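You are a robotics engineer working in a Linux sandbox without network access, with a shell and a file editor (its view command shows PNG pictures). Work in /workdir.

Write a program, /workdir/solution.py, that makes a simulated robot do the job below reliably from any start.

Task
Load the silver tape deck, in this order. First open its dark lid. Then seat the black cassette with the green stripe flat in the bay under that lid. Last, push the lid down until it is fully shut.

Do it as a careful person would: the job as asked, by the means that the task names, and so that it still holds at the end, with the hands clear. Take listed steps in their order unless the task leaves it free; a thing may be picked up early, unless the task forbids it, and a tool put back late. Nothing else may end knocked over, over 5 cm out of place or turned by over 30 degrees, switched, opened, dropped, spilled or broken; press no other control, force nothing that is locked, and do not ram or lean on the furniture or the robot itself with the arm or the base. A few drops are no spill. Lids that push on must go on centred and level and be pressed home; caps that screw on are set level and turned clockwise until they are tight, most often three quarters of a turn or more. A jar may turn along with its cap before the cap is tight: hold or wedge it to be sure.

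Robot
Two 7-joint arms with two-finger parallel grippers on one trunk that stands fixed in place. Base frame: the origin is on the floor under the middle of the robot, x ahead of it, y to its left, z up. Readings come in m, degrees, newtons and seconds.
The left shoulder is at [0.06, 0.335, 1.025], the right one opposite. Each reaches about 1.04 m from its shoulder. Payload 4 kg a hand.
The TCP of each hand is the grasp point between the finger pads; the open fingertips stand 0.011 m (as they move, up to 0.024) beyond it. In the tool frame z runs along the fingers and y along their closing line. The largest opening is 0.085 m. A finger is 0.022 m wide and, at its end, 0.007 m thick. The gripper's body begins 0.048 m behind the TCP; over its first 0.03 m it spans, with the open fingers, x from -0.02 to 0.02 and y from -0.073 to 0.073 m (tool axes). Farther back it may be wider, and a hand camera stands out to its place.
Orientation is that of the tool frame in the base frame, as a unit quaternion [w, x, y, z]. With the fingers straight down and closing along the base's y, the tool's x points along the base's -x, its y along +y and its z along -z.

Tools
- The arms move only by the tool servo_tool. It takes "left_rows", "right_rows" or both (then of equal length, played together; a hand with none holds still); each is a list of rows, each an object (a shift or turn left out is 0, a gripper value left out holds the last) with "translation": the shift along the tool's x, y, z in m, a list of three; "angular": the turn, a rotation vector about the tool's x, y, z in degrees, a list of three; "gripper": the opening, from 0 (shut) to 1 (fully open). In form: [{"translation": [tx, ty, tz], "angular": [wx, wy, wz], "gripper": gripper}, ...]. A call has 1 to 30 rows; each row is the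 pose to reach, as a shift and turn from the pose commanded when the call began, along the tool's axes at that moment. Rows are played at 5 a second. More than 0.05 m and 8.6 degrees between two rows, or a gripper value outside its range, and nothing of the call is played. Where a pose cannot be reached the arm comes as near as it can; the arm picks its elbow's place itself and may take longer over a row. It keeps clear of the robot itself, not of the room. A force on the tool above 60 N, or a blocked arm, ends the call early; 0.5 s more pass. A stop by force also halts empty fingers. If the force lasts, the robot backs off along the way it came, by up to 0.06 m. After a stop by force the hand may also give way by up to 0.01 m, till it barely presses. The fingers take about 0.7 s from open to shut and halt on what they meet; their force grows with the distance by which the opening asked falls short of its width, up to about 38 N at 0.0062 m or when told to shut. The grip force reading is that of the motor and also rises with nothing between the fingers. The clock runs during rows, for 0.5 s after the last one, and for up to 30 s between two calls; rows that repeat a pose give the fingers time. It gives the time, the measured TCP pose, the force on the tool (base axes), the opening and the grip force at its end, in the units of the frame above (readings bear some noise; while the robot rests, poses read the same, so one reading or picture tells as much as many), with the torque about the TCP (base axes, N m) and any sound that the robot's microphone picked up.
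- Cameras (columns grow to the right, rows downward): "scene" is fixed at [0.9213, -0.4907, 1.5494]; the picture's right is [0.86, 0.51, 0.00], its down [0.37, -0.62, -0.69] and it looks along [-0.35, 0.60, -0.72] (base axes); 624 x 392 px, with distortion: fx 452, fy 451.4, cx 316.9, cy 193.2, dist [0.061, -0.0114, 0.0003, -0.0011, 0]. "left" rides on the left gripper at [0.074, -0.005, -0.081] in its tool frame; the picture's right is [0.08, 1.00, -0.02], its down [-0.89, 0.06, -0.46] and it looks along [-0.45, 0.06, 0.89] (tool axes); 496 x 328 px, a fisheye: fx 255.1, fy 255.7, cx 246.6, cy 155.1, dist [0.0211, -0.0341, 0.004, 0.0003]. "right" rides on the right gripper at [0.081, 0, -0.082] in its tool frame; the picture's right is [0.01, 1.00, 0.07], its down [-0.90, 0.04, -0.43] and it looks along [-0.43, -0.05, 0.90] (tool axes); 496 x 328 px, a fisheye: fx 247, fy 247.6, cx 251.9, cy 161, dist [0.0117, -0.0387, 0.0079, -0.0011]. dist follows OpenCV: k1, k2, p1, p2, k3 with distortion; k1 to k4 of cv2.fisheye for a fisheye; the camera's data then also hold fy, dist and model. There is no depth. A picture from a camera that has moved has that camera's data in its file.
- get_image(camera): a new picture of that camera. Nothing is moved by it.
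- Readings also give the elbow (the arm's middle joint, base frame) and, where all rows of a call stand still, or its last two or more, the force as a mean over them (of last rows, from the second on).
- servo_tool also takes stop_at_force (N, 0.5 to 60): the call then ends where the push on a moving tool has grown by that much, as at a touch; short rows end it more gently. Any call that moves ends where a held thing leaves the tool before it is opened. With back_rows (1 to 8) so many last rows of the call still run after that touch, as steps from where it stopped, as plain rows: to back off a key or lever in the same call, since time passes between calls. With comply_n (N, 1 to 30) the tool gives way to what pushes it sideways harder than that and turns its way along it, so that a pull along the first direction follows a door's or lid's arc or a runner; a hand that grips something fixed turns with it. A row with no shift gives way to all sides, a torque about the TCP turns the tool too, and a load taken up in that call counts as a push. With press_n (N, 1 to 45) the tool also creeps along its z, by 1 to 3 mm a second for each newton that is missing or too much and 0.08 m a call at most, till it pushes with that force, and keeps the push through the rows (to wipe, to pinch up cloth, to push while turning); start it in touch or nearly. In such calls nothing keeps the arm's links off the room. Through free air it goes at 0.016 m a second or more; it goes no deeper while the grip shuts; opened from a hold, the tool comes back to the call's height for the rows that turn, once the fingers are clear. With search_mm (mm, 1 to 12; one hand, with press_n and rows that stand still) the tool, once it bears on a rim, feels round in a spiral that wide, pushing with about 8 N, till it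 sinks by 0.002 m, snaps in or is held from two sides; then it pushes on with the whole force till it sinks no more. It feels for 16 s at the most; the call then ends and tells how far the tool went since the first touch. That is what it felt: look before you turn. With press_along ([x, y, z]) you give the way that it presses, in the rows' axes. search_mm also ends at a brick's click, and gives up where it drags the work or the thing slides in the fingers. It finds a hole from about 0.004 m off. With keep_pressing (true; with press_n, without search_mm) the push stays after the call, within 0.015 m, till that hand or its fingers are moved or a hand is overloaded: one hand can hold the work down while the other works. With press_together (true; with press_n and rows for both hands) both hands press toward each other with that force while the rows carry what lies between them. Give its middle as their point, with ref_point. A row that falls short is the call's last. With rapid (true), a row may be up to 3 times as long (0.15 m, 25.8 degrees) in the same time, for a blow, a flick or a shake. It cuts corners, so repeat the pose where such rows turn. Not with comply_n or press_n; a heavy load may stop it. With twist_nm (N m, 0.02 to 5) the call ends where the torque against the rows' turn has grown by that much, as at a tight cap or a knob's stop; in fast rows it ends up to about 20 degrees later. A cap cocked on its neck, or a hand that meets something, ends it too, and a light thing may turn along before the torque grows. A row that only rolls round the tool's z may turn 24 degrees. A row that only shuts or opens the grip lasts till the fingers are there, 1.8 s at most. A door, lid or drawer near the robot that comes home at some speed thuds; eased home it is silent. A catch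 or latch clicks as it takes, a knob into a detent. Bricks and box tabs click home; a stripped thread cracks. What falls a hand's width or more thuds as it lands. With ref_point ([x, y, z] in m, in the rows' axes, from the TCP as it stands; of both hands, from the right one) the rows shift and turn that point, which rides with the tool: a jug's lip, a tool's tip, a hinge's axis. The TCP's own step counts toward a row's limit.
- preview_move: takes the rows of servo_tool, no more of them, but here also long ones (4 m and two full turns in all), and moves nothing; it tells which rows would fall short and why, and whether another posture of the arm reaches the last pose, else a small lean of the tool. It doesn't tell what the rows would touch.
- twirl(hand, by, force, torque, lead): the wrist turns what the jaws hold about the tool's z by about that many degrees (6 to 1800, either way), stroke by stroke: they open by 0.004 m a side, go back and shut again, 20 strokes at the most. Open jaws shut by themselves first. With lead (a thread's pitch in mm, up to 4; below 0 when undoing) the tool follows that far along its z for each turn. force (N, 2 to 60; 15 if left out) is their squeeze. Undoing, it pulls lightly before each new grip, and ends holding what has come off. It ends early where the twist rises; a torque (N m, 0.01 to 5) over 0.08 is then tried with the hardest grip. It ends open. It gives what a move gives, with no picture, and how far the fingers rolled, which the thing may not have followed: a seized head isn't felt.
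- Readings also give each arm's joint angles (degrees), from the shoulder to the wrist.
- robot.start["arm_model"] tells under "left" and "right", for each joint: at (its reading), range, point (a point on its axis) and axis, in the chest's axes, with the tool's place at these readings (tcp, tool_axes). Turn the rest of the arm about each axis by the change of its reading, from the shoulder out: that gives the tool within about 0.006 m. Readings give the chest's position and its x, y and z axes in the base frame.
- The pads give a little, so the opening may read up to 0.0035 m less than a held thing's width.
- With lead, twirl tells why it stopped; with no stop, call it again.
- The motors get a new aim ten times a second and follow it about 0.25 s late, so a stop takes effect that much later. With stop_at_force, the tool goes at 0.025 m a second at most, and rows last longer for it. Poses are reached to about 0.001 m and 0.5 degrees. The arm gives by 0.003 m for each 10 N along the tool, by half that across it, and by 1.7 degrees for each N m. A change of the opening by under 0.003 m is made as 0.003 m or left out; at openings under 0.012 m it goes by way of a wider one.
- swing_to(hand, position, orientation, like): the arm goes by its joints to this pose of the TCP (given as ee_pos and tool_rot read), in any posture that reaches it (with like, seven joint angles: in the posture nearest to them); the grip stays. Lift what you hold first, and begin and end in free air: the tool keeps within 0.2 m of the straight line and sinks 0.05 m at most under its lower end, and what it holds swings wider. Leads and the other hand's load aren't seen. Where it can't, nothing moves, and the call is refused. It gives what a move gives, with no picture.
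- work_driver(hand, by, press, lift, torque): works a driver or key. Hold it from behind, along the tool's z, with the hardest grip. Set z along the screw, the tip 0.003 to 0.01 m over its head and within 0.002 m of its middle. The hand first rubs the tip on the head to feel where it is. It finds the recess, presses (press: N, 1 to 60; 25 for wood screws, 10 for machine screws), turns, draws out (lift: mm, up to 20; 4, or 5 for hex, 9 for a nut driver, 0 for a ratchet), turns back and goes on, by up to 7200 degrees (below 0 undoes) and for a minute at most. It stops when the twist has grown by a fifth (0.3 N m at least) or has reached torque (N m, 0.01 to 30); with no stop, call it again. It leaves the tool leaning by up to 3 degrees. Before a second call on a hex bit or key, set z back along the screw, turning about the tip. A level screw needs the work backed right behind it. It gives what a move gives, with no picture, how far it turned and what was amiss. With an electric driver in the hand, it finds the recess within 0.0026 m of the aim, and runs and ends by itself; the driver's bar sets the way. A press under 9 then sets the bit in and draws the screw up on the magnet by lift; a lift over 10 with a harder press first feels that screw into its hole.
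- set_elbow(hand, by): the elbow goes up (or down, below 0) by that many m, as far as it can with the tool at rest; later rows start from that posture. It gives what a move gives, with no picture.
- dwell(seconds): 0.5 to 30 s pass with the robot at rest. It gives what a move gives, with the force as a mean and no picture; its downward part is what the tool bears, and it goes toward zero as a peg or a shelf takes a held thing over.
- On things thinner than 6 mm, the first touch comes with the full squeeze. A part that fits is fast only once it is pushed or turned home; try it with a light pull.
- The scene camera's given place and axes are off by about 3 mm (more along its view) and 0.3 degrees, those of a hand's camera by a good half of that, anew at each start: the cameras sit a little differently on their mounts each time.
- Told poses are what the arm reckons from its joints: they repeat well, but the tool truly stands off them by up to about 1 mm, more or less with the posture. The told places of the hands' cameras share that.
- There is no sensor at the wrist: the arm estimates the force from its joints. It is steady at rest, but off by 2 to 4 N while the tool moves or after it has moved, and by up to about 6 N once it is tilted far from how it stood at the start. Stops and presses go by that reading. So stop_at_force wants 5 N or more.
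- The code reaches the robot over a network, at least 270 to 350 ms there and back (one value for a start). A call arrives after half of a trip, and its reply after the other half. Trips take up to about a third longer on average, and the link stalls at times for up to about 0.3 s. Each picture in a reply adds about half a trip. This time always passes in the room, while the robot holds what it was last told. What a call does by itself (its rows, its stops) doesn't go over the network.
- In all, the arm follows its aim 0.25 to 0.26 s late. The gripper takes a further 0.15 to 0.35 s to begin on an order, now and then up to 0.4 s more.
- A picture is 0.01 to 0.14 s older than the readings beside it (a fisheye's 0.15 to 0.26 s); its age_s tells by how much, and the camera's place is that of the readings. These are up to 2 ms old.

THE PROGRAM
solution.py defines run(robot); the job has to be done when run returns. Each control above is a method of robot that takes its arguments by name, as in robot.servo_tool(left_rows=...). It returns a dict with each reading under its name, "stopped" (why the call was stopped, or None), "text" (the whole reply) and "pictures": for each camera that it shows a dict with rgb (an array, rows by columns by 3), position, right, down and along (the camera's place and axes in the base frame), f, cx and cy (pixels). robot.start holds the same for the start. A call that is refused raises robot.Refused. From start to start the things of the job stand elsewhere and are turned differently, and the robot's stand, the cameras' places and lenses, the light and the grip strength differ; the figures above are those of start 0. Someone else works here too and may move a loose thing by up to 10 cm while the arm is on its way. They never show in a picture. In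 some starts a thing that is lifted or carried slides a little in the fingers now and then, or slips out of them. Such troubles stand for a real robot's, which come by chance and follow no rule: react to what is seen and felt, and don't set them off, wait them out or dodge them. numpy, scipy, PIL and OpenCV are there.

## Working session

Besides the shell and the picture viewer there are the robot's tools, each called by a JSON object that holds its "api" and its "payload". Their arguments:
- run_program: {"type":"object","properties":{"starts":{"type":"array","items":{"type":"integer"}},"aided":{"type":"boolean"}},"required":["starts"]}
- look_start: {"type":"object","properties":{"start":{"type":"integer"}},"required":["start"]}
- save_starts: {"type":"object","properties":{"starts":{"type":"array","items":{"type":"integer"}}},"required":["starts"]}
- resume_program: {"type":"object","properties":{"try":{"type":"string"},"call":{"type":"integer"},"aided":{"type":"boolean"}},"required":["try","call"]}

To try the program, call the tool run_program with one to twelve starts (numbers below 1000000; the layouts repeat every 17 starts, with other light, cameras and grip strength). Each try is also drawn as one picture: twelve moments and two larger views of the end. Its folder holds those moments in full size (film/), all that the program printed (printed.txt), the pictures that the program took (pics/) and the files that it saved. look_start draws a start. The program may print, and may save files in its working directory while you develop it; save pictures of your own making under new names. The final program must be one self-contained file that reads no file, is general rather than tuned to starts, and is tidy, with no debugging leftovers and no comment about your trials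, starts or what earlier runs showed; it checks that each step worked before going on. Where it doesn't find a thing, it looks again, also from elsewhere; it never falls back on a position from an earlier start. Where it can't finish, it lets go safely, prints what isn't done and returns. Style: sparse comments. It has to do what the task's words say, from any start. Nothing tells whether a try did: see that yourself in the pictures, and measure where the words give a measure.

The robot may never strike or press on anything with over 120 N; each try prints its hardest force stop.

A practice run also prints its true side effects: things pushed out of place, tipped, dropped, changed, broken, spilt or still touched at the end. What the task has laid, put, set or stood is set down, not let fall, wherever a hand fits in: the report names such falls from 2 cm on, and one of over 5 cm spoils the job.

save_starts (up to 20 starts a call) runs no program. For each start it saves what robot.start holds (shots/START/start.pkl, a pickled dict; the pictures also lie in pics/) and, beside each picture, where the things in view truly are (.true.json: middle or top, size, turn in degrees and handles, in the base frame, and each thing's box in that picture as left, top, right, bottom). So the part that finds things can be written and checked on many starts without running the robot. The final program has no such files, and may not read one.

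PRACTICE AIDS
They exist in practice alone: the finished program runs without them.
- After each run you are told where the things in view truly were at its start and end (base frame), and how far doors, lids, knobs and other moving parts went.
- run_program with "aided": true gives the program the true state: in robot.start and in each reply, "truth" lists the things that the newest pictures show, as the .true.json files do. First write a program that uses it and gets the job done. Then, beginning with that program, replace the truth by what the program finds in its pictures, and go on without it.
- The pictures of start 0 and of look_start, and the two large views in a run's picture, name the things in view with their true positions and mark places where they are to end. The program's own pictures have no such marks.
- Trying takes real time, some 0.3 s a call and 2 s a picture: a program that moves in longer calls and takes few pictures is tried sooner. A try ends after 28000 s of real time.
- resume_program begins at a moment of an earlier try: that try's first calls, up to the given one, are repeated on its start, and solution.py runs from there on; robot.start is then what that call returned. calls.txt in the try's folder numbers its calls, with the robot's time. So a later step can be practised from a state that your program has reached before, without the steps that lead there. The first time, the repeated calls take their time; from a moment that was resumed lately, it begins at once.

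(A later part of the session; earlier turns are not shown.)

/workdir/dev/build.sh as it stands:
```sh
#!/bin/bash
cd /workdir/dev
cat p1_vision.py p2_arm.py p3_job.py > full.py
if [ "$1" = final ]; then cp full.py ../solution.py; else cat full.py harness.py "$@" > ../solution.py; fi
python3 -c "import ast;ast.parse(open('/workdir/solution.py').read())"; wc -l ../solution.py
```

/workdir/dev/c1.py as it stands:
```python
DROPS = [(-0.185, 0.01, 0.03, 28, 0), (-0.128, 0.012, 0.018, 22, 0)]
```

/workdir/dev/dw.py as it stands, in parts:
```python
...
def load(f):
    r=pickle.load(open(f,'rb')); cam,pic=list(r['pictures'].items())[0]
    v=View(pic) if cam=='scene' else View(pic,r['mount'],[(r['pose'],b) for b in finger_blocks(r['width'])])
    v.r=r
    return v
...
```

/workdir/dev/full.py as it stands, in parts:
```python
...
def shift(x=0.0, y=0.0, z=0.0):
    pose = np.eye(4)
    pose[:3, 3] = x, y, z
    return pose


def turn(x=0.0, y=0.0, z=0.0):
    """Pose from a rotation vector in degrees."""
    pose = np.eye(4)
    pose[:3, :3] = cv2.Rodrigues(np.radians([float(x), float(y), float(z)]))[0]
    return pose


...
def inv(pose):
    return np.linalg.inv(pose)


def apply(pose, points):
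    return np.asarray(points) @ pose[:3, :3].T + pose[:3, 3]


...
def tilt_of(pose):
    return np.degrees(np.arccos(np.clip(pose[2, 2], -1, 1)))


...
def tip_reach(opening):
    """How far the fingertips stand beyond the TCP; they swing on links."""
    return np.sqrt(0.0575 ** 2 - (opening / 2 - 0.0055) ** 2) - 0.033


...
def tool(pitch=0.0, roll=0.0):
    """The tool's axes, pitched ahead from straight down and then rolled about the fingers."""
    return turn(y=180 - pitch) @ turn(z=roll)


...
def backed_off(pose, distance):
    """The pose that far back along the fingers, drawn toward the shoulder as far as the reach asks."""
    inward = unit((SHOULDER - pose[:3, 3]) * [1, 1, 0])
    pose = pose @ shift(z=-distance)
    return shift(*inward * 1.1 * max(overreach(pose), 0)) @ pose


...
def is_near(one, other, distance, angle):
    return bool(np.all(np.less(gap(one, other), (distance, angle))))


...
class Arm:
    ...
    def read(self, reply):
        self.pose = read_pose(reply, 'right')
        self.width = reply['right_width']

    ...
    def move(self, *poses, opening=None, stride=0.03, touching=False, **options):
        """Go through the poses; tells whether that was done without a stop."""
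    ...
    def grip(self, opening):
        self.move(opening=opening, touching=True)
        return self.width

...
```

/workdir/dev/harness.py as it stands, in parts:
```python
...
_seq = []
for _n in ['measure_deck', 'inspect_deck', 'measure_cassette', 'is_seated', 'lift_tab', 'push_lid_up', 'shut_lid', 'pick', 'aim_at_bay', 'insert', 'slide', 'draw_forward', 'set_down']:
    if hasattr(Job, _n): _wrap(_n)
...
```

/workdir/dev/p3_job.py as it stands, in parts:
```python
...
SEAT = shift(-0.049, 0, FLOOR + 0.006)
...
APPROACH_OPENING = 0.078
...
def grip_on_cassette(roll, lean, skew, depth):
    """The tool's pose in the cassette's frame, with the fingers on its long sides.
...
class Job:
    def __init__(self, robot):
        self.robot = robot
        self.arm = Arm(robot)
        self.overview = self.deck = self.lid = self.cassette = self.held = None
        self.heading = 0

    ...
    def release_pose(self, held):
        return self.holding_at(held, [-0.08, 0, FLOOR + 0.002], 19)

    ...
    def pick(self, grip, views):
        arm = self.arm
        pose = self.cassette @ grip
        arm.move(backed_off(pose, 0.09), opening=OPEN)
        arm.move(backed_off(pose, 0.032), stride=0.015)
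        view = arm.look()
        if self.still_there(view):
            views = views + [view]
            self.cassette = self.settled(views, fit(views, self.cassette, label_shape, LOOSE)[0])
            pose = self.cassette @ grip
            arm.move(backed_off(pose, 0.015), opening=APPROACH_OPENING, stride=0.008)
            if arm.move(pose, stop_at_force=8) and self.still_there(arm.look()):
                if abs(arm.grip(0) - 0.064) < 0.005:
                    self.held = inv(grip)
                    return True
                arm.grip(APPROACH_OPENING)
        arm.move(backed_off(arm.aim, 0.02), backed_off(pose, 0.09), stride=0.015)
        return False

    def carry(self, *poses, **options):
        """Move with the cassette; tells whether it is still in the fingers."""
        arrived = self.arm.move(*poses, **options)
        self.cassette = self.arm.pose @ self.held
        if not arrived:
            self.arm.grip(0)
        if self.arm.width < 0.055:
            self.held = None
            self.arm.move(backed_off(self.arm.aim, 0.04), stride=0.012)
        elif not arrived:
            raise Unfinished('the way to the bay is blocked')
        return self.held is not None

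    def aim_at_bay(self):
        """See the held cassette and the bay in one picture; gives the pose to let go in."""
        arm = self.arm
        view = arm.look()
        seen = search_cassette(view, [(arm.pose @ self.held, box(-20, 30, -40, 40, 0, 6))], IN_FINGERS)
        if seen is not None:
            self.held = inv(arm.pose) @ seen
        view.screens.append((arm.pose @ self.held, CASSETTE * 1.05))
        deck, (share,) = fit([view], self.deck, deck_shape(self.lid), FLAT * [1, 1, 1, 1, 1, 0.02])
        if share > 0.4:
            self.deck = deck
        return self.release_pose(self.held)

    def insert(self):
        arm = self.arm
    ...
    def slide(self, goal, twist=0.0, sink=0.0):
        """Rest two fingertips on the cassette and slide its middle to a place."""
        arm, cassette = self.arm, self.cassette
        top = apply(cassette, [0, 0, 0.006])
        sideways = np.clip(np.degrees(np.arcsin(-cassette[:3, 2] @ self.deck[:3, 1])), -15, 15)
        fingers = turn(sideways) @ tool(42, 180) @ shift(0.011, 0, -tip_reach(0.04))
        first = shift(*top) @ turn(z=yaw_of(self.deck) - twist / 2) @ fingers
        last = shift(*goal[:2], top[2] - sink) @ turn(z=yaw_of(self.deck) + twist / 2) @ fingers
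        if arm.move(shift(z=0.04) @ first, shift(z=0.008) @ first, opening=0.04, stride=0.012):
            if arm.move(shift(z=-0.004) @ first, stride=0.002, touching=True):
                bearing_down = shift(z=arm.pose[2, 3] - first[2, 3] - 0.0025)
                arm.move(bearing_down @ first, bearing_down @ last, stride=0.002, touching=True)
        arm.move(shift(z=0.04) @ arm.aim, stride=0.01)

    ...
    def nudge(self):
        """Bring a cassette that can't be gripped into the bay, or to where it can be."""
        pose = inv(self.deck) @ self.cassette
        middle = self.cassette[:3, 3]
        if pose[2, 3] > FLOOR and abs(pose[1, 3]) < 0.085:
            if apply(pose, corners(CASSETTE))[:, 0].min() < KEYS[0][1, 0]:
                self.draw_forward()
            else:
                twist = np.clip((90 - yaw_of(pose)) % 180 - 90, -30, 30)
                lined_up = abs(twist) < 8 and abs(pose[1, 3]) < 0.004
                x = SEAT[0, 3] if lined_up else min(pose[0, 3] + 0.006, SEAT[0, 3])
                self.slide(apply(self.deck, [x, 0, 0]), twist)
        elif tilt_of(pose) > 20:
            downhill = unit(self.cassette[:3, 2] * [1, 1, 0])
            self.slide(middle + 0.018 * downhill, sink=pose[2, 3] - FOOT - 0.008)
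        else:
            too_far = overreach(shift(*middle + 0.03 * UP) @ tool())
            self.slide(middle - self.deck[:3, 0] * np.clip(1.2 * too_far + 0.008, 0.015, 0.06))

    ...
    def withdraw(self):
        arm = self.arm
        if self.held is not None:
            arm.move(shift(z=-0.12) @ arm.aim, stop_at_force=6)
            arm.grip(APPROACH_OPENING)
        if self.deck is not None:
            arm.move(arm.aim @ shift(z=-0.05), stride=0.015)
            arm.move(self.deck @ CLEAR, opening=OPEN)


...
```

View /workdir/runs/014_start11/film.png

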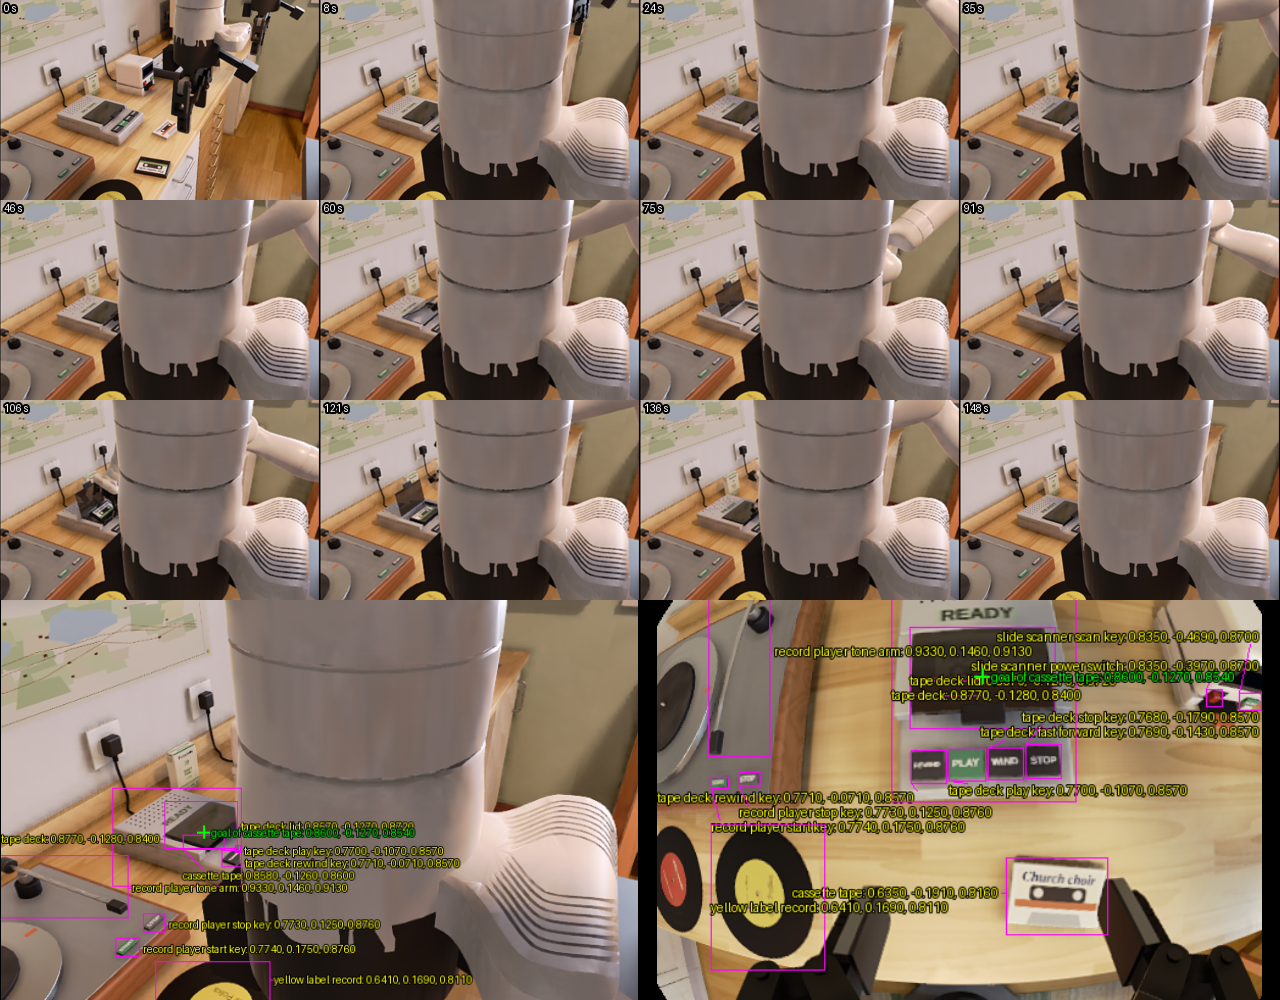

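```bash
cd /workdir; cut -c1-230 runs/014_start11/log.txt
```

```text
      #1 t3.2 servo_tool 0 [0.3795, -0.2601, 1.1476] F [0.3, 0.0, 1.5] w 0.0853 0.0 q [-53  24 -97  85  24  98 138] 
      #2 t7.9 swing_to 0 [0.4001, -0.2503, 1.1804] F [0.4, -0.8, 0.8] w 0.0853 0.0 q [ -1   6 -16  76   2  98 150] 
      #3 pic p01 scene
      #4 t15.9 servo_tool 20 [0.5358, -0.1129, 1.0876] F [0.1, -0.6, 0.2] w 0.0853 0.2 q [ 40   8   2 104  38  40 -46] 
      #5 t17.4 servo_tool 3 [0.5496, -0.0992, 1.0792] F [1.9, -1.3, 1.1] w 0.0853 0.0 q [ 52  10  14 107  45  35 -70] 
      #6 pic p02 right
> measure_deck
      #7 t24.1 servo_tool 20 [0.7034, -0.1205, 1.0051] F [-0.2, -0.5, 2.4] w 0.0853 0.0 q [  9  43 -28  58  31  68 120] 
      #8 t25.3 servo_tool 2 [0.7109, -0.1228, 1.001] F [0.1, -0.4, 1.4] w 0.0853 0.1 q [  9  45 -30  55  32  70 128] 
      #9 pic p03 right
      #10 t29.3 servo_tool 11 [0.7697, -0.1443, 0.9441] F [0.7, -0.6, 0.8] w 0.0853 0.1 q [14 45 -9 66 25 43 55] 
      #11 pic p04 right
      #12 t34.6 servo_tool 20 [0.7611, -0.1104, 0.9479] F [0.3, -1.9, 2.7] w 0.0853 0.0 q [ 36  46  28  66 -14  43 -81] 
      #13 t36.2 servo_tool 4 [0.7601, -0.1052, 0.9494] F [0.1, 0.0, 0.7] w 0.0853 0.1 q [  39   47   34   66  -20   44 -101] 
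      #14 pic p05 right
      #15 t40.1 servo_tool 13 [0.7297, -0.123, 0.9287] F [1.1, -0.3, 0.6] w 0.0853 0.1 q [ 43  40  28  93  16   9 -44] 
      #16 pic p06 right
< measure_deck True deck [ 909.3 -128.8  871.9] -1.8 lid 0.0 ERR [ 0.3  0.2 -0.1] true -0.0
> lift_tab
      #17 t43.0 servo_tool 5 [0.7748, -0.1249, 0.8965] F [0.6, 0.4, 0.2] w 0.0525 0.1 q [ 39  48  27  88  15   5 -44] 
      #18 t44.7 servo_tool 2 [0.7884, -0.1254, 0.8831] F [2.1, 0.9, 0.2] w 0.0525 0.2 q [ 38  50  26  85  14   5 -43] 
      #19 t46.2 servo_tool 1 [0.7884, -0.1254, 0.8832] F [1.5, -0.4, 1.2] w 0.04 23.7 q [ 37  50  26  85  14   6 -43] 
      #20 t48.8 servo_tool 9 [0.808, -0.1257, 0.9425] F [-2.8, -1.0, 2.5] w 0.04 23.5 q [ 22  50   6  56   9  46 -26] 
      #21 t50.0 servo_tool 1 [0.8088, -0.1248, 0.9411] F [1.5, -0.3, 2.2] w 0.0525 0.1 q [ 22  50   6  56   9  46 -26] 
      #22 t52.2 servo_tool 7 [0.7646, -0.1231, 0.9621] F [1.5, -1.1, 1.5] w 0.0525 0.0 q [ 31  40  14  78  16  26 -36] 
< lift_tab None deck [ 909.3 -128.8  871.9] -1.8 lid 0.0 ERR [ 0.3  0.2 -0.1] true -0.0
> inspect_deck
      #23 t55.7 servo_tool 13 [0.7688, -0.145, 0.9461] F [1.2, 0.3, 0.4] w 0.0853 0.0 q [ 11  45 -17  67  32  44  50] 
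      #24 pic p07 right
< inspect_deck None deck [ 909.1 -128.6  871.9] -1.8 lid 31.75 ERR [ 0.1  0.4 -0.1] true 32.0
> push_lid_up
      #25 t60.0 servo_tool 13 [0.7845, -0.1243, 0.9273] F [-0.2, -2.8, -0.5] w 0.0525 0.2 q [ 41  46  30  87  13   5 -42] 
      #26 t64.2 servo_tool 16 [0.8934, -0.1289, 0.9507] F [0.8, 0.8, 0.9] w 0.0525 0.0 q [ 26  55  16  58  14  22 -35] 
      #27 t66.6 servo_tool 7 [0.7644, -0.1241, 0.962] F [-0.5, -0.7, 0.7] w 0.0525 0.1 q [ 31  40  15  78  13  26 -35] 
< push_lid_up None deck [ 909.1 -128.6  871.9] -1.8 lid 31.75 ERR [ 0.1  0.4 -0.1] true 32.0
> inspect_deck
      #28 t70.0 servo_tool 13 [0.7683, -0.1437, 0.9471] F [0.8, -1.6, 1.5] w 0.0853 0.2 q [ 11  45 -15  67  31  44  51] 
      #29 pic p08 right
< inspect_deck None deck [ 908.9 -129.   871.9] -1.8 lid 97.75 ERR [-0.1 -0.  -0.1] true 97.1
> measure_cassette
      #30 t74.8 servo_tool 10 [0.5472, 0.0062, 0.9274] F [0.4, -0.9, 1.3] w 0.0853 0.1 q [42 32 -5 94 40 40 14] 
      #31 pic p09 right
      #32 t78.9 servo_tool 13 [0.547, 0.0063, 0.9269] F [0.3, -1.6, 1.3] w 0.0853 0.1 q [ 78  36  38 107  43  18 -91] 
      #33 pic p10 right
< measure_cassette * deck [ 908.9 -129.   871.9] -1.8 lid 97.75 ERR [-0.1 -0.  -0.1] true 97.1 cas [596.8   4.9 815.2] rel [-316.2  123.8  -56.7] 102.7 tilt 0.0 ERR [ 0.8 -0.1 -0.8] tilt 0
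> is_seated
< is_seated False deck [ 908.9 -129.   871.9] -1.8 lid 97.75 ERR [-0.1 -0.  -0.1] true 97.1 cas [596.8   4.9 815.2] rel [-316.2  123.8  -56.7] 102.7 tilt 0.0 ERR [ 0.8 -0.1 -0.8] tilt 0
> pick
      #34 t84.5 servo_tool 20 [0.5865, 0.0048, 0.9201] F [1.0, 0.0, 3.4] w 0.0853 0.1 q [ 19  48 -36  66  35  69  98] 
      #35 t86.5 servo_tool 6 [0.5962, 0.0048, 0.919] F [-0.3, -0.3, 1.9] w 0.0853 0.0 q [ 17  57 -44  50  36  84 141] 
      #36 t88.3 servo_tool 5 [0.5969, 0.0046, 0.8602] F [-0.5, -0.9, 2.8] w 0.0853 0.0 q [ 16  60 -43  56  38  76 140] 
      #37 pic p11 right
      #38 t90.5 servo_tool 4 [0.5971, 0.0053, 0.844] F [0.7, -0.5, 2.8] w 0.0785 0.0 q [ 16  61 -42  57  38  74 139] 
      #39 t92.1 servo_tool 2 [0.5968, 0.0044, 0.8286] F [1.0, 0.3, 3.9] w 0.0785 0.1 q [ 16  62 -42  58  38  72 138] 
      #40 pic p12 right
      #41 t94.9 servo_tool 1 [0.597, 0.0045, 0.8291] F [1.1, 0.0, 3.5] w 0.064 61.7 q [ 16  62 -42  58  38  72 138] 
< pick True deck [ 908.9 -129.   871.9] -1.8 lid 97.75 ERR [-0.1 -0.  -0.1] true 97.1 cas [596.7   4.9 815.3] rel [-316.4  123.8  -56.7] 102.7 tilt 0.0 ERR [ 1.  -0.5 -0.4] tilt 0 held [ 0.  -0.  13.5] [-0.  0.]
> insert
      #42 t99.7 servo_tool 20 [0.8077, -0.1245, 0.8986] F [0.6, -0.3, 0.8] w 0.064 61.1 q [ 13  66 -21  26  25  75  65] 
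      #43 t101.1 servo_tool 3 [0.8475, -0.1254, 0.9024] F [-0.7, 0.4, 3.5] w 0.064 61.8 q [ 14  67 -19  25  27  68  65] 
> aim_at_bay
      #44 pic p13 right
< aim_at_bay * deck [ 908.9 -128.5  871.9] -1.7 lid 97.75 ERR [-0.1  0.5 -0.1] true 97.1 cas [ 852.8 -125.5  889.9] rel [-56.2   1.3  18. ] 0.2 tilt 22.9 ERR [ 0.2  3.9 -0. ] tilt 23 held [ 4.5  0.6 18.1] [3.7 0.4]
      #45 t103.5 servo_tool 4 [0.8495, -0.1327, 0.8931] F [-1.6, -0.5, 2.6] w 0.064 61.8 q [ 11  68 -22  24  25  68  68] 
> aim_at_bay
      #46 pic p14 right
< aim_at_bay * deck [ 908.4 -128.6  871.9] -1.7 lid 97.75 ERR [-0.6  0.4 -0.1] true 97.1 cas [ 856.6 -127.3  876.8] rel [-51.8  -0.3   4.8] -0.2 tilt 20.9 ERR [ 0.7 -0.4 -0.3] tilt 21 held [ 0.3  0.4 18.9] [ 0.3 -0. ]
      #47 t106.4 servo_tool 7 [0.8478, -0.127, 0.8905] F [1.3, 1.7, 1.5] w 0.064 61.7 q [ 13  67 -19  28  27  66  64] 
      #48 t107.8 servo_tool 1 [0.8478, -0.127, 0.8907] F [1.3, 1.8, 1.9] w 0.0728 0.1 q [ 13  67 -19  28  27  66  64] 
      #49 t109.8 servo_tool 6 [0.828, -0.127, 0.9363] F [1.0, -0.9, 3.2] w 0.0728 0.0 q [ 13  61 -19  32  27  67  63] 
< insert None deck [ 908.4 -128.6  871.9] -1.7 lid 97.75 ERR [-0.6  0.4 -0.1] true 97.1 cas [ 859.5 -127.1  859.2] rel [-49.    0.  -12.7] 0.0 tilt 0.0 ERR [  3.5   3.9 -16.8] tilt 21
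      #50 t111.3 servo_tool 3 [0.7788, -0.1244, 0.9452] F [-0.5, -1.3, 1.4] w 0.0853 0.0 q [ 12  48 -18  62  34  47  49] 
      #51 pic p15 right
> measure_cassette
      #52 t113.9 servo_tool 2 [0.7789, -0.1242, 0.9427] F [-0.9, -0.4, 1.9] w 0.0853 0.0 q [ 12  48 -18  62  34  47  49] 
      #53 pic p16 right
      #54 t118.2 servo_tool 13 [0.7779, -0.1244, 0.9448] F [-0.2, -0.7, 1.6] w 0.0853 0.0 q [ 34  43  20  83  18  16 -42] 
      #55 pic p17 right
< measure_cassette * deck [ 908.4 -128.6  871.9] -1.7 lid 97.75 ERR [-0.6  0.4 -0.1] true 97.1 cas [ 859.2 -126.5  858.7] rel [-49.3   0.6 -13.2] -0.0 tilt 0.2 ERR [ 1.2 -0.5 -1.3] tilt 0
> is_seated
< is_seated True deck [ 909.1 -128.7  871.9] -1.7 lid 97.75 ERR [ 0.1  0.3 -0.1] true 97.1 cas [ 859.2 -126.5  858.7] rel [-50.    0.7 -13.2] -0.0 tilt 0.2 ERR [ 1.2 -0.5 -1.3] tilt 0
> shut_lid
      #56 t120.9 servo_tool 4 [0.7996, -0.125, 1.0219] F [-0.1, -0.4, 0.3] w 0.0 49.7 q [ 41  40  30  83  20  10 -45] 
      #57 t123.3 servo_tool 8 [0.9378, -0.1308, 1.0143] F [1.2, 0.1, 0.5] w 0.0 49.7 q [ 23  57  14  46  15  28 -33] 
      #58 t128.1 servo_tool 20 [0.838, -0.1259, 0.9705] F [0.6, 0.0, 0.5] w 0.0 49.2 q [ 38  48  30  78  17   7 -45] 
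      #59 t129.7 servo_tool 4 [0.8233, -0.1256, 0.9568] F [-1.3, -0.5, 0.2] w 0.0 49.9 q [ 41  48  33  82  16   4 -46] 
      #60 t132.7 servo_tool 10 [0.8057, -0.1257, 0.9074] F [0.0, -1.4, 1.9] w 0.0 49.9 q [ 29  49  15  73  10  23 -32] 
      #61 t136.5 servo_tool 15 [0.8061, -0.1253, 0.9007] F [-1.5, -0.2, 6.2] w 0.0 52.5 q [ 29  49  16  73  10  21 -33] 
      #62 t138.1 servo_tool 4 [0.8068, -0.1256, 0.9307] F [0.6, 0.0, 0.7] w 0.0 49.6 q [ 29  47  15  72  10  25 -32] 
> inspect_deck
      #63 t141.5 servo_tool 13 [0.7685, -0.1432, 0.9466] F [-0.3, 0.9, 1.5] w 0.0853 0.1 q [ 12  45 -15  67  30  44  52] 
      #64 pic p18 right
< inspect_deck None deck [ 909.1 -129.1  871.9] -1.8 lid 0.5 ERR [ 0.1 -0.1 -0.1] true -0.0 cas [ 859.2 -126.5  858.7] rel [-50.    1.  -13.2] 0.0 tilt 0.2 ERR [ 1.2 -0.5 -1.3] tilt 0
< shut_lid None deck [ 909.1 -129.1  871.9] -1.8 lid 0.5 ERR [ 0.1 -0.1 -0.1] true -0.0 cas [ 859.2 -126.5  858.7] rel [-50.    1.  -13.2] 0.0 tilt 0.2 ERR [ 1.2 -0.5 -1.3] tilt 0
      #65 t144.3 servo_tool 5 [0.7435, -0.1434, 0.99] F [1.0, -0.4, 1.2] w 0.0853 0.0 q [ 12  40 -16  69  29  48  52] 
      #66 t147.9 servo_tool 13 [0.669, -0.1214, 1.0324] F [0.1, 0.8, 1.5] w 0.0853 0.2 q [ 29  28   6  79  13  46 -33] 
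```

```bash
cd /workdir/dev; echo "DROPS = [(-0.128, 0.012, 0.014, 14, 0), (-0.052, 0.009, 0.014, 31, 6)]" > c1.py; ./build.sh x1.py c1.py
```

```text
1099 ../solution.py
```

{"api": "run_program", "payload": {"starts": [0,7], "aided": true}}

```text
start 0: the program ran to its end; ended at 91 s after 42 calls; force stops 0; side effects: none; picture: runs/015_start0/film.png
truly, at the start (base frame, m): tape deck lid middle [0.893, -0.084, 0.863], turned to -0.0 degrees (shut 0.0, open 100.0); cassette tape middle [0.664, 0.018, 0.807], turned 171.0 degrees; tape deck bay top [0.897, -0.084, 0.845], turned -87.0 degrees; yellow label record middle [0.653, 0.193, 0.802], turned 0.0 degrees; cassette tape middle [0.678, -0.166, 0.807], turned -95.0 degrees; red label record middle [0.642, 0.403, 0.802], turned 32.0 degrees; record player start key middle [0.786, 0.211, 0.867], slid to -0.0 (shut 0.0, open 0.002); lid middle [0.772, -0.332, 0.891], turned 92.0 degrees; record player stop key middle [0.788, 0.161, 0.867], slid to -0.0 (shut 0.0, open 0.002)
truly, at the end (base frame, m): tape deck lid middle [0.952, -0.081, 0.916], turned to 96.9 degrees (shut 0.0, open 100.0); cassette tape middle [0.742, -0.051, 0.807], turned -86.0 degrees; tape deck bay top [0.897, -0.084, 0.845], turned -87.0 degrees; tape deck play key middle [0.805, -0.071, 0.848], slid to -0.0 (shut 0.0, open 0.003); tape deck fast forward key middle [0.807, -0.107, 0.848], slid to -0.0 (shut 0.0, open 0.003); tape deck rewind key middle [0.803, -0.035, 0.848], slid to -0.0 (shut 0.0, open 0.003); tape deck stop key middle [0.809, -0.143, 0.848], slid to -0.0 (shut 0.0, open 0.003); cassette tape middle [0.678, -0.166, 0.807], turned -95.0 degrees; lid middle [0.772, -0.332,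 0.891], turned 92.0 degrees; tape deck middle [0.914, -0.083, 0.831], turned -87.0 degrees; pill bottle middle [0.772, -0.332, 0.849], turned 92.0 degrees; record player stop key middle [0.788, 0.161, 0.867], slid to -0.0 (shut 0.0, open 0.002); record player start key middle [0.786, 0.211, 0.867], slid to -0.0 (shut 0.0, open 0.002); archive bench slide top drawer middle [0.78, -0.11, 0.674], slid to 0.0 (shut 0.0, open 0.368); slide scanner power switch middle [0.894, -0.354, 0.861], slid to 0.0 (shut 0.0, open 0.014); yellow label record middle [0.653, 0.193, 0.802], turned 0.0 degrees
truly, parts that move: tape deck lid turns from 0 (shut) to 100 (open) degrees: -0 at the start, -0 to 96.9 on the way, 96.9 at the end; record player start key slides from 0 (shut) to 2 (open) mm: -0 at the start, -0 to -0 on the way, -0 at the end; record player stop key slides from 0 (shut) to 2 (open) mm: -0 at the start, -0 to -0 on the way, -0 at the end; tape deck play key slides from 0 (shut) to 3 (open) mm: -0 at the start, -0 to -0 on the way, -0 at the end; tape deck fast forward key slides from 0 (shut) to 3 (open) mm: -0 at the start, -0 to -0 on the way, -0 at the end; tape deck rewind key slides from 0 (shut) to 3 (open) mm: -0 at the start, -0 to -0 on the way, -0 at the end; tape deck stop key slides from 0 (shut) to 3 (open) mm: -0 at the start, -0 to -0 on the way, -0 at the end; archive bench slide top drawer slides from 0 (shut) to 368 (open) mm: 0 at the start, 0 to 0 on the way, 0 at the end
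#37 t81.2 {'right hand out of reach, approached as far as the arm
Stopped, as the way to the bay is blocked. Not done: seat the cassette, shut the lid.
#39 t84.8 {"stopped in row 2: the force on the tool changed by as
lift_tab push_lid_ pick+ t 91.0 pics 11

start 7: the program ran to its end; ended at 327 s after 172 calls; force stops 0; side effects: cassette tape was let fall 2 cm into its place; picture: runs/015_start7/film.png
truly, at the start (base frame, m): tape deck lid middle [0.879, -0.186, 0.865], turned to -0.0 degrees (shut 0.0, open 100.0); cassette tape middle [0.698, -0.092, 0.808], turned -149.0 degrees; tape deck bay top [0.883, -0.186, 0.846], turned -93.0 degrees; yellow label record middle [0.671, 0.116, 0.803], turned -6.0 degrees; record player stop key middle [0.801, 0.069, 0.868], slid to -0.0 (shut 0.0, open 0.002); record player start key middle [0.804, 0.119, 0.868], slid to -0.0 (shut 0.0, open 0.002); tape deck rewind key middle [0.795, -0.127, 0.849], slid to -0.0 (shut 0.0, open 0.003); red label record middle [0.682, 0.325, 0.803], turned 25.0 degrees; tape deck play key middle [0.793, -0.163, 0.849], slid to -0.0 (shut 0.0, open 0.003); cassette tape middle [0.656, -0.244, 0.808], turned -101.0 degrees; tape deck fast forward key middle [0.791, -0.199, 0.849], slid to -0.0 (shut 0.0, open 0.003)
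truly, at the end (base frame, m): tape deck lid middle [0.879, -0.186, 0.865], turned to -0.0 degrees (shut 0.0, open 100.0); cassette tape middle [0.881, -0.185, 0.852], turned -91.0 degrees; tape deck bay top [0.882, -0.186, 0.846], turned -93.0 degrees; tape deck play key middle [0.792, -0.163, 0.849], slid to -0.0 (shut 0.0, open 0.003); tape deck fast forward key middle [0.79, -0.199, 0.849], slid to -0.0 (shut 0.0, open 0.003); tape deck rewind key middle [0.794, -0.127, 0.849], slid to -0.0 (shut 0.0, open 0.003); tape deck stop key middle [0.788, -0.235, 0.849], slid to -0.0 (shut 0.0, open 0.003); cassette tape middle [0.656, -0.244, 0.808], turned -101.0 degrees; tape deck middle [0.899, -0.187, 0.832], turned -93.0 degrees; tall speaker middle [0.747, -0.45, 0.897], turned -115.0 degrees; record player stop key middle [0.801, 0.069, 0.868], slid to -0.0 (shut 0.0, open 0.002); record player start key middle [0.804, 0.119, 0.868], slid to -0.0 (shut 0.0, open 0.002); archive bench slide top drawer middle [0.764, -0.2, 0.676], slid to 0.0 (shut 0.0, open 0.368); slide scanner power switch middle [0.851, -0.455, 0.862], slid to 0.0 (shut 0.0, open 0.014); yellow label record middle [0.671, 0.116, 0.803], turned -6.0 degrees; record player tone arm middle [0.962, 0.085, 0.905], turned to -0.0 degrees (shut 0.0, open 4.0)
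truly, parts that move: tape deck lid turns from 0 (shut) to 100 (open) degrees: -0 at the start, -0 to 96.3 on the way, -0 at the end; record player stop key slides from 0 (shut) to 2 (open) mm: -0 at the start, -0 to -0 on the way, -0 at the end; record player start key slides from 0 (shut) to 2 (open) mm: -0 at the start, -0 to -0 on the way, -0 at the end; tape deck rewind key slides from 0 (shut) to 3 (open) mm: -0 at the start, -0 to -0 on the way, -0 at the end; tape deck play key slides from 0 (shut) to 3 (open) mm: -0 at the start, -0 to -0 on the way, -0 at the end; tape deck fast forward key slides from 0 (shut) to 3 (open) mm: -0 at the start, -0 to -0 on the way, -0 at the end; tape deck stop key slides from 0 (shut) to 3 (open) mm: -0 at the start, -0 to -0 on the way, -0 at the end; archive bench slide top drawer slides from 0 (shut) to 368 (open) mm: 0 at the start, 0 to 0 on the way, 0 at the end
DROP (-0.128, 0.012, 0.014, 14, 0) true rel [-127.9   12.7   -8.3] yaw 0 tilt 0
DROP (-0.052, 0.009, 0.014, 31, 6) true rel [-44.8  13.2 -11.3] yaw 10 tilt 3
SLID true rel [-50.    3.2 -11.3] yaw 7 tilt 3
SLID true rel [-50.1   2.3 -11.3] yaw 6 tilt 3
SLID true rel [-50.1   2.4 -11.3] yaw 4 tilt 3
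SLID true rel [-49.    1.2 -11.3] yaw 4 tilt 3
SLID true rel [-50.1   0.2 -11.3] yaw 4 tilt 3
SLID true rel [-50.1   1.2 -11.3] yaw 4 tilt 4
SLID true rel [-51.    0.2 -11.3] yaw 3 tilt 4
SLID true rel [-50.1   1.2 -14.3] yaw 2 tilt 0
Done: the cassette is seated and the lid is shut.
lift_tab push_lid_ pick+ pick+ slide slide slide slide slide slide slide slide is_seated+ shut_lid t 326.5 pics 44
```

```bash
cd /workdir; tail -9 runs/015_start0/log.txt | cut -c1-420; cat > dev/t6.py <<'E'
from dw import *
import json
J=Job.__new__(Job); J.lid=97; J.heading=0
for s in list(range(34)):
    th=json.load(open(glob.glob(f'/workdir/shots/{s}/pics/*scene*.true.json')[0]))['things']
    l=[t for t in th if t['name']=='tape deck lid']
    if not l: continue
    l=l[0]; yaw=np.degrees(np.arctan2(-l['axis'][0],l['axis'][1]))
    J.deck=shift(*l['pivot'])@turn(z=yaw)
    g=grip_on_cassette(90,0,0,0.0105)
    c=inv(J.deck)@J.release_pose(inv(g))@inv(g)
    print(s,l['pivot'],round(yaw),'pitch',round(tilt_of(c)),'fall',round((c[2,3]-SEAT[2,3])*1000,1))
E
cd dev; python3 t6.py
```

```text
      #35 pic p11 right
      #36 t76.2 servo_tool 1 [0.664, 0.0175, 0.8208] F [1.0, -2.0, 3.3] w 0.064 37.8 q [ 33  67  12  35 -11  79 -34] 
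< pick True deck [945.3 -81.5 863.3] 3.1 lid 97.5 ERR [-0.7 -0.5  0.3] true 96.9 cas [663.8  17.4 806.8] rel [-275.9  113.7  -56.5] -101.6 tilt 0.0 ERR [ 0.1 -0.4  0.3] tilt 0 held [ 0.  -0.  13.5] [-0.  0.]
      #37 t81.2 servo_tool 19 [0.783, -0.059, 0.9039] F [0.7, -1.7, -1.6] w 0.064 37.5 q [ 22  75  17   2 -13  93  52] {'right hand out of reach, approached as far as the arm can': 'row 15 (row 15: joint 4 at its end (1 is at the shoulder); short by 0.008 m and 4.0 degrees)'}
      #38 t82.2 servo_tool 1 [0.783, -0.059, 0.9039] F [0.5, -1.5, -1.5] w 0.064 37.0 q [ 22  75  17   2 -13  93  52] 
      #39 t84.8 servo_tool 5 [0.7837, -0.0589, 0.8702] F [0.7, -2.2, 0.2] w 0.064 37.7 q [ 24  71  18  17 -14  82  54] {'stopped': "stopped in row 2 (right hand): the force on the tool changed by as much as was asked; the commanded pose now lies on the row's line, as far along as the tool got"}
      #40 t86.2 servo_tool 1 [0.7837, -0.0594, 0.8695] F [0.9, -2.3, 1.7] w 0.0787 0.0 q [ 24  71  18  17 -14  81  54] 
      #41 t88.0 servo_tool 5 [0.773, -0.0599, 0.9181] F [2.2, -0.1, 0.2] w 0.0787 0.2 q [ 24  68  18  15 -13  86  54] 
      #42 t91.0 servo_tool 11 [0.7059, -0.0943, 1.0238] F [2.5, -0.3, -1.0] w 0.0851 0.1 q [ 44  37  37  72 -18  48  -7] 
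0 [0.946, -0.081, 0.863] 3 pitch 31 fall 21.4
1 [0.864, 0.037, 0.869] 7 pitch 26 fall 18.6
2 [0.908, -0.025, 0.868] 5 pitch 28 fall 19.8
3 [0.901, -0.123, 0.863] -5 pitch 22 fall 16.3
4 [0.922, -0.151, 0.858] -3 pitch 24 fall 17.5
5 [0.888, -0.06, 0.872] 3 pitch 23 fall 16.9
6 [0.909, 0.025, 0.856] 6 pitch 32 fall 22.0
7 [0.932, -0.189, 0.865] -3 pitch 24 fall 17.5
8 [0.918, -0.046, 0.872] 5 pitch 29 fall 20.3
9 [0.912, -0.101, 0.858] -2 pitch 25 fall 18.1
10 [0.893, -0.15, 0.862] -1 pitch 19 fall 14.5
11 [0.909, -0.129, 0.872] -2 pitch 23 fall 16.9
12 [0.898, -0.113, 0.869] 1 pitch 22 fall 16.3
13 [0.931, -0.025, 0.861] 6 pitch 32 fall 22.0
14 [0.856, -0.236, 0.858] -6 pitch 19 fall 14.5
15 [0.908, 0.026, 0.865] 4 pitch 33 fall 22.5
16 [0.92, -0.066, 0.864] 3 pitch 28 fall 19.8
17 [0.946, -0.081, 0.863] 3 pitch 31 fall 21.4
18 [0.864, 0.037, 0.869] 7 pitch 26 fall 18.6
19 [0.908, -0.025, 0.868] 5 pitch 28 fall 19.8
20 [0.901, -0.123, 0.863] -5 pitch 22 fall 16.3
21 [0.922, -0.151, 0.858] -3 pitch 24 fall 17.5
22 [0.888, -0.06, 0.872] 3 pitch 23 fall 16.9
23 [0.909, 0.025, 0.856] 6 pitch 32 fall 22.0
24 [0.932, -0.189, 0.865] -3 pitch 24 fall 17.5
25 [0.918, -0.046, 0.872] 5 pitch 29 fall 20.3
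26 [0.912, -0.101, 0.858] -2 pitch 25 fall 18.1
27 [0.893, -0.15, 0.862] -1 pitch 19 fall 14.5
28 [0.909, -0.129, 0.872] -2 pitch 23 fall 16.9
29 [0.898, -0.113, 0.869] 1 pitch 22 fall 16.3
30 [0.931, -0.025, 0.861] 6 pitch 32 fall 22.0
31 [0.856, -0.236, 0.858] -6 pitch 19 fall 14.5
32 [0.908, 0.026, 0.865] 4 pitch 33 fall 22.5
33 [0.92, -0.066, 0.864] 3 pitch 28 fall 19.8
```

```bash
cd /workdir; cat > dev/t6.py <<'E'
from dw import *
import json
J=Job.__new__(Job); J.lid=97; J.heading=0
for s in list(range(17)):
    th=json.load(open(glob.glob(f'/workdir/shots/{s}/pics/*scene*.true.json')[0]))['things']
    l=[t for t in th if t['name']=='tape deck lid']
    if not l: continue
    l=l[0]; yaw=np.degrees(np.arctan2(-l['axis'][0],l['axis'][1]))
    J.deck=shift(*l['pivot'])@turn(z=yaw)
    out=[]
    for lean,d in ((0,.0105),(0,.009),(9,.0105),(15,.0105),(15,.009),(21,.0105)):
        g=grip_on_cassette(90,lean,0,d)
        c=inv(J.deck)@J.release_pose(inv(g))@inv(g)
        out.append((round(tilt_of(c)),round(float(c[2,3]-SEAT[2,3])*1000,1)))
    print(s,out)
E
cd dev; python3 t6.py; grep -h "^< aim_at_bay" ../runs/0{06,07,08}_*/log.txt | sed 's/.*rel/rel/' | head -20
```

```text
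0 [(31, 21.4), (31, 20.2), (29, 20.3), (28, 19.8), (28, 18.5), (28, 19.8)]
1 [(26, 18.6), (26, 17.3), (23, 16.9), (21, 15.7), (21, 14.3), (20, 15.1)]
2 [(28, 19.8), (28, 18.5), (26, 18.6), (25, 18.1), (24, 16.1), (24, 17.5)]
3 [(22, 16.3), (22, 14.9), (19, 14.5), (19, 14.5), (19, 13.0), (19, 14.5)]
4 [(24, 17.5), (24, 16.1), (21, 15.7), (20, 15.1), (20, 13.7), (19, 14.5)]
5 [(23, 16.9), (23, 15.5), (20, 15.1), (19, 14.5), (19, 13.0), (19, 14.5)]
6 [(32, 22.0), (32, 20.7), (29, 20.3), (27, 19.2), (27, 17.9), (26, 18.6)]
7 [(24, 17.5), (24, 16.1), (22, 16.3), (21, 15.7), (21, 14.3), (21, 15.7)]
8 [(29, 20.3), (28, 18.5), (26, 18.6), (25, 18.1), (25, 16.7), (25, 18.1)]
9 [(25, 18.1), (25, 16.7), (22, 16.3), (20, 15.1), (20, 13.7), (19, 14.5)]
10 [(19, 14.5), (19, 13.0), (19, 14.5), (19, 14.5), (19, 13.0), (19, 14.5)]
11 [(23, 16.9), (23, 15.5), (21, 15.7), (19, 14.5), (19, 13.0), (19, 14.5)]
12 [(22, 16.3), (22, 14.9), (19, 14.5), (19, 14.5), (19, 13.0), (19, 14.5)]
13 [(32, 22.0), (31, 20.2), (29, 20.3), (28, 19.8), (28, 18.5), (28, 19.8)]
14 [(19, 14.5), (19, 13.0), (19, 14.5), (19, 14.5), (19, 13.0), (19, 14.5)]
15 [(33, 22.5), (33, 21.3), (29, 20.3), (27, 19.2), (27, 17.9), (26, 18.6)]
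16 [(28, 19.8), (27, 17.9), (25, 18.1), (24, 17.5), (24, 16.1), (24, 17.5)]grep: ../runs/006_*/log.txt: No such file or directory
grep: ../runs/007_*/log.txt: No such file or directory
grep: ../runs/008_*/log.txt: No such file or directory
```

```bash
cd /workdir/dev; python3 - <<'E'
s=open('p3_job.py').read()
old=s[s.index("    def carry("):s.index("    def aim_at_bay(")]
new='''    def carry(self, *poses, **options):
        """Move with the cassette; tells whether it got there in the fingers."""
        arm = self.arm
        arrived = arm.move(*poses, **options)
        self.cassette = arm.pose @ self.held
        if not arrived:
            arm.grip(0)
        if arm.width < 0.055:
            self.held = None
            arm.move(backed_off(arm.aim, 0.04), stride=0.012)
        elif not arrived:
            self.put_back()
        return self.held is not None

    def put_back(self):
        """Set the cassette down where it was taken from."""
        arm = self.arm
        home = self.origin @ inv(self.held)
        rise = max(self.deck[2, 3] + 0.02 - self.origin[2, 3], 0.02)
        if not is_near(arm.pose, home, 0.05, 10):
            arm.move(backed_off(arm.aim, 0.015), backed_off(home, rise), stride=0.015)
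        arm.move(backed_off(home, 0.01), home, stride=0.005, stop_at_force=8)
        arm.grip(APPROACH_OPENING)
        self.held, self.cassette = None, self.origin
        arm.move(backed_off(arm.aim, 0.05), stride=0.012)

'''
s=s.replace(old,new)
s=s.replace("self.overview = self.deck = self.lid = self.cassette = self.held = None","self.overview = self.deck = self.lid = self.cassette = self.held = self.origin = None")
s=s.replace("                    self.held = inv(grip)\n","                    self.held, self.origin = inv(grip), self.cassette\n")
s=s.replace("""            arm.move(shift(z=-0.12) @ arm.aim, stop_at_force=6)
            arm.grip(APPROACH_OPENING)
""","""            self.put_back()
""")
s=s.replace("""        fingers = turn(sideways) @ tool(42, 180) @ shift(0.011, 0, -tip_reach(0.04))
""","""        opening = 0.068 if abs(cassette[:3, 1] @ self.deck[:3, 1]) > 0.87 else 0.04
        fingers = turn(sideways) @ tool(42, 180) @ shift(0.011, 0, -tip_reach(opening))
""")
s=s.replace("shift(z=0.008) @ first, opening=0.04, stride=0.012)","shift(z=0.008) @ first, opening=opening, stride=0.012)")
s=s.replace("""                lined_up = abs(twist) < 8 and abs(pose[1, 3]) < 0.004
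                x = SEAT[0, 3] if lined_up else min(pose[0, 3] + 0.006, SEAT[0, 3])
                self.slide(apply(self.deck, [x, 0, 0]), twist)
""","""                lined_up = abs(twist) < 8 and abs(pose[1, 3]) < 0.004
                x = SEAT[0, 3] if lined_up else min(pose[0, 3] + 0.006, SEAT[0, 3])
                lag = np.clip(pose[1, 3], -0.0015, 0.0015)
                self.slide(apply(self.deck, [x, -lag, 0]), twist + np.clip(twist, -2, 2))
""")
open('p3_job.py','w').write(s)
s=open('harness.py').read()
s=s.replace("'set_down'","'put_back'")
open('harness.py','w').write(s)
E
./build.sh
```

```text
1077 ../solution.py
```

{"api": "run_program", "payload": {"starts": [15,13], "aided": true}}

```text
start 15: the program ran to its end; ended at 128 s after 60 calls; force stops 0; side effects: none; picture: runs/016_start15/film.png
truly, at the start (base frame, m): tape deck lid middle [0.856, 0.022, 0.865], turned to -0.0 degrees (shut 0.0, open 100.0); cassette tape middle [0.622, 0.105, 0.808], turned -146.0 degrees; tape deck bay top [0.859, 0.022, 0.846], turned -86.0 degrees; yellow label record middle [0.611, 0.295, 0.803], turned 1.0 degrees; record player stop key middle [0.746, 0.264, 0.868], slid to -0.0 (shut 0.0, open 0.002); cassette tape middle [0.642, -0.064, 0.808], turned -94.0 degrees; record player start key middle [0.743, 0.314, 0.868], slid to -0.0 (shut 0.0, open 0.002)
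truly, at the end (base frame, m): tape deck lid middle [0.856, 0.022, 0.865], turned to -0.0 degrees (shut 0.0, open 100.0); cassette tape middle [0.859, 0.022, 0.852], turned -84.0 degrees; tape deck bay top [0.859, 0.022, 0.846], turned -86.0 degrees; tape deck fast forward key middle [0.77, -0.003, 0.849], slid to -0.0 (shut 0.0, open 0.003); tape deck play key middle [0.767, 0.033, 0.849], slid to -0.0 (shut 0.0, open 0.003); tape deck stop key middle [0.772, -0.039, 0.849], slid to -0.0 (shut 0.0, open 0.003); tape deck rewind key middle [0.764, 0.069, 0.849], slid to -0.0 (shut 0.0, open 0.003); cassette tape middle [0.642, -0.064, 0.808], turned -94.0 degrees; tape deck middle [0.876, 0.023, 0.832], turned -86.0 degrees; record player stop key middle [0.746, 0.264, 0.868], slid to -0.0 (shut 0.0, open 0.002); record player start key middle [0.743, 0.314, 0.868], slid to -0.0 (shut 0.0, open 0.002); archive bench slide top drawer middle [0.744, -0.006, 0.676], slid to 0.0 (shut 0.0, open 0.368); slide scanner power switch middle [0.862, -0.249, 0.862], slid to 0.0 (shut 0.0, open 0.014); yellow label record middle [0.611, 0.295, 0.803], turned 1.0 degrees; record player tone arm middle [0.904, 0.301, 0.906], turned to -0.0 degrees (shut 0.0, open 4.0); slide scanner scan key middle [0.869, -0.32, 0.862], slid to -0.0 (shut 0.0, open 0.002)
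truly, parts that move: tape deck lid turns from 0 (shut) to 100 (open) degrees: -0 at the start, -0 to 97 on the way, -0 at the end; record player stop key slides from 0 (shut) to 2 (open) mm: -0 at the start, -0 to -0 on the way, -0 at the end; record player start key slides from 0 (shut) to 2 (open) mm: -0 at the start, -0 to -0 on the way, -0 at the end; tape deck fast forward key slides from 0 (shut) to 3 (open) mm: -0 at the start, -0 to -0 on the way, -0 at the end; tape deck play key slides from 0 (shut) to 3 (open) mm: -0 at the start, -0 to -0 on the way, -0 at the end; tape deck stop key slides from 0 (shut) to 3 (open) mm: -0 at the start, -0 to -0 on the way, -0 at the end; tape deck rewind key slides from 0 (shut) to 3 (open) mm: -0 at the start, -0 to -0 on the way, -0 at the end; archive bench slide top drawer slides from 0 (shut) to 368 (open) mm: 0 at the start, 0 to 0 on the way, 0 at the end
Done: the cassette is seated and the lid is shut.
lift_tab push_lid_ pick+ insert is_seated+ shut_lid t 127.9 pics 17

start 13: the program ran to its end; ended at 135 s after 62 calls; force stops 0; side effects: none; picture: runs/016_start13/film.png
truly, at the start (base frame, m): tape deck lid middle [0.879, -0.031, 0.861], turned to -0.0 degrees (shut 0.0, open 100.0); cassette tape middle [0.645, 0.09, 0.804], turned 16.0 degrees; tape deck bay top [0.883, -0.03, 0.842], turned -84.0 degrees; yellow label record middle [0.624, 0.233, 0.799], turned 4.0 degrees; record player start key middle [0.755, 0.257, 0.864], slid to -0.0 (shut 0.0, open 0.002); record player stop key middle [0.761, 0.208, 0.864], slid to -0.0 (shut 0.0, open 0.002)
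truly, at the end (base frame, m): tape deck lid middle [0.879, -0.031, 0.861], turned to -0.0 degrees (shut 0.0, open 100.0); cassette tape middle [0.883, -0.031, 0.848], turned -83.0 degrees; tape deck bay top [0.883, -0.03, 0.842], turned -84.0 degrees; tape deck fast forward key middle [0.794, -0.058, 0.845], slid to -0.0 (shut 0.0, open 0.003); tape deck play key middle [0.79, -0.023, 0.845], slid to -0.0 (shut 0.0, open 0.003); tape deck stop key middle [0.798, -0.094, 0.845], slid to -0.0 (shut 0.0, open 0.003); tape deck rewind key middle [0.786, 0.013, 0.845], slid to -0.0 (shut 0.0, open 0.003); cassette tape middle [0.669, -0.125, 0.804], turned -92.0 degrees; tape deck middle [0.9, -0.029, 0.828], turned -84.0 degrees; box of gauze pads middle [0.658, -0.294, 0.851], turned -118.0 degrees; record player stop key middle [0.761, 0.208, 0.864], slid to -0.0 (shut 0.0, open 0.002); record player start key middle [0.755, 0.257, 0.864], slid to -0.0 (shut 0.0, open 0.002); archive bench slide top drawer middle [0.768, -0.063, 0.672], slid to 0.0 (shut 0.0, open 0.368); slide scanner power switch middle [0.895, -0.301, 0.858], slid to 0.0 (shut 0.0, open 0.014); yellow label record middle [0.624, 0.233, 0.799], turned 4.0 degrees; record player tone arm middle [0.917, 0.25, 0.901], turned to -0.0 degrees (shut 0.0, open 4.0)
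truly, parts that move: tape deck lid turns from 0 (shut) to 100 (open) degrees: -0 at the start, -0 to 97.4 on the way, -0 at the end; record player start key slides from 0 (shut) to 2 (open) mm: -0 at the start, -0 to -0 on the way, -0 at the end; record player stop key slides from 0 (shut) to 2 (open) mm: -0 at the start, -0 to -0 on the way, -0 at the end; tape deck fast forward key slides from 0 (shut) to 3 (open) mm: -0 at the start, -0 to -0 on the way, -0 at the end; tape deck play key slides from 0 (shut) to 3 (open) mm: -0 at the start, -0 to -0 on the way, -0 at the end; tape deck stop key slides from 0 (shut) to 3 (open) mm: -0 at the start, -0 to -0 on the way, -0 at the end; tape deck rewind key slides from 0 (shut) to 3 (open) mm: -0 at the start, -0 to -0 on the way, -0 at the end; archive bench slide top drawer slides from 0 (shut) to 368 (open) mm: 0 at the start, 0 to 0 on the way, 0 at the end
Done: the cassette is seated and the lid is shut.
lift_tab push_lid_ pick+ insert is_seated+ shut_lid t 134.9 pics 17
```

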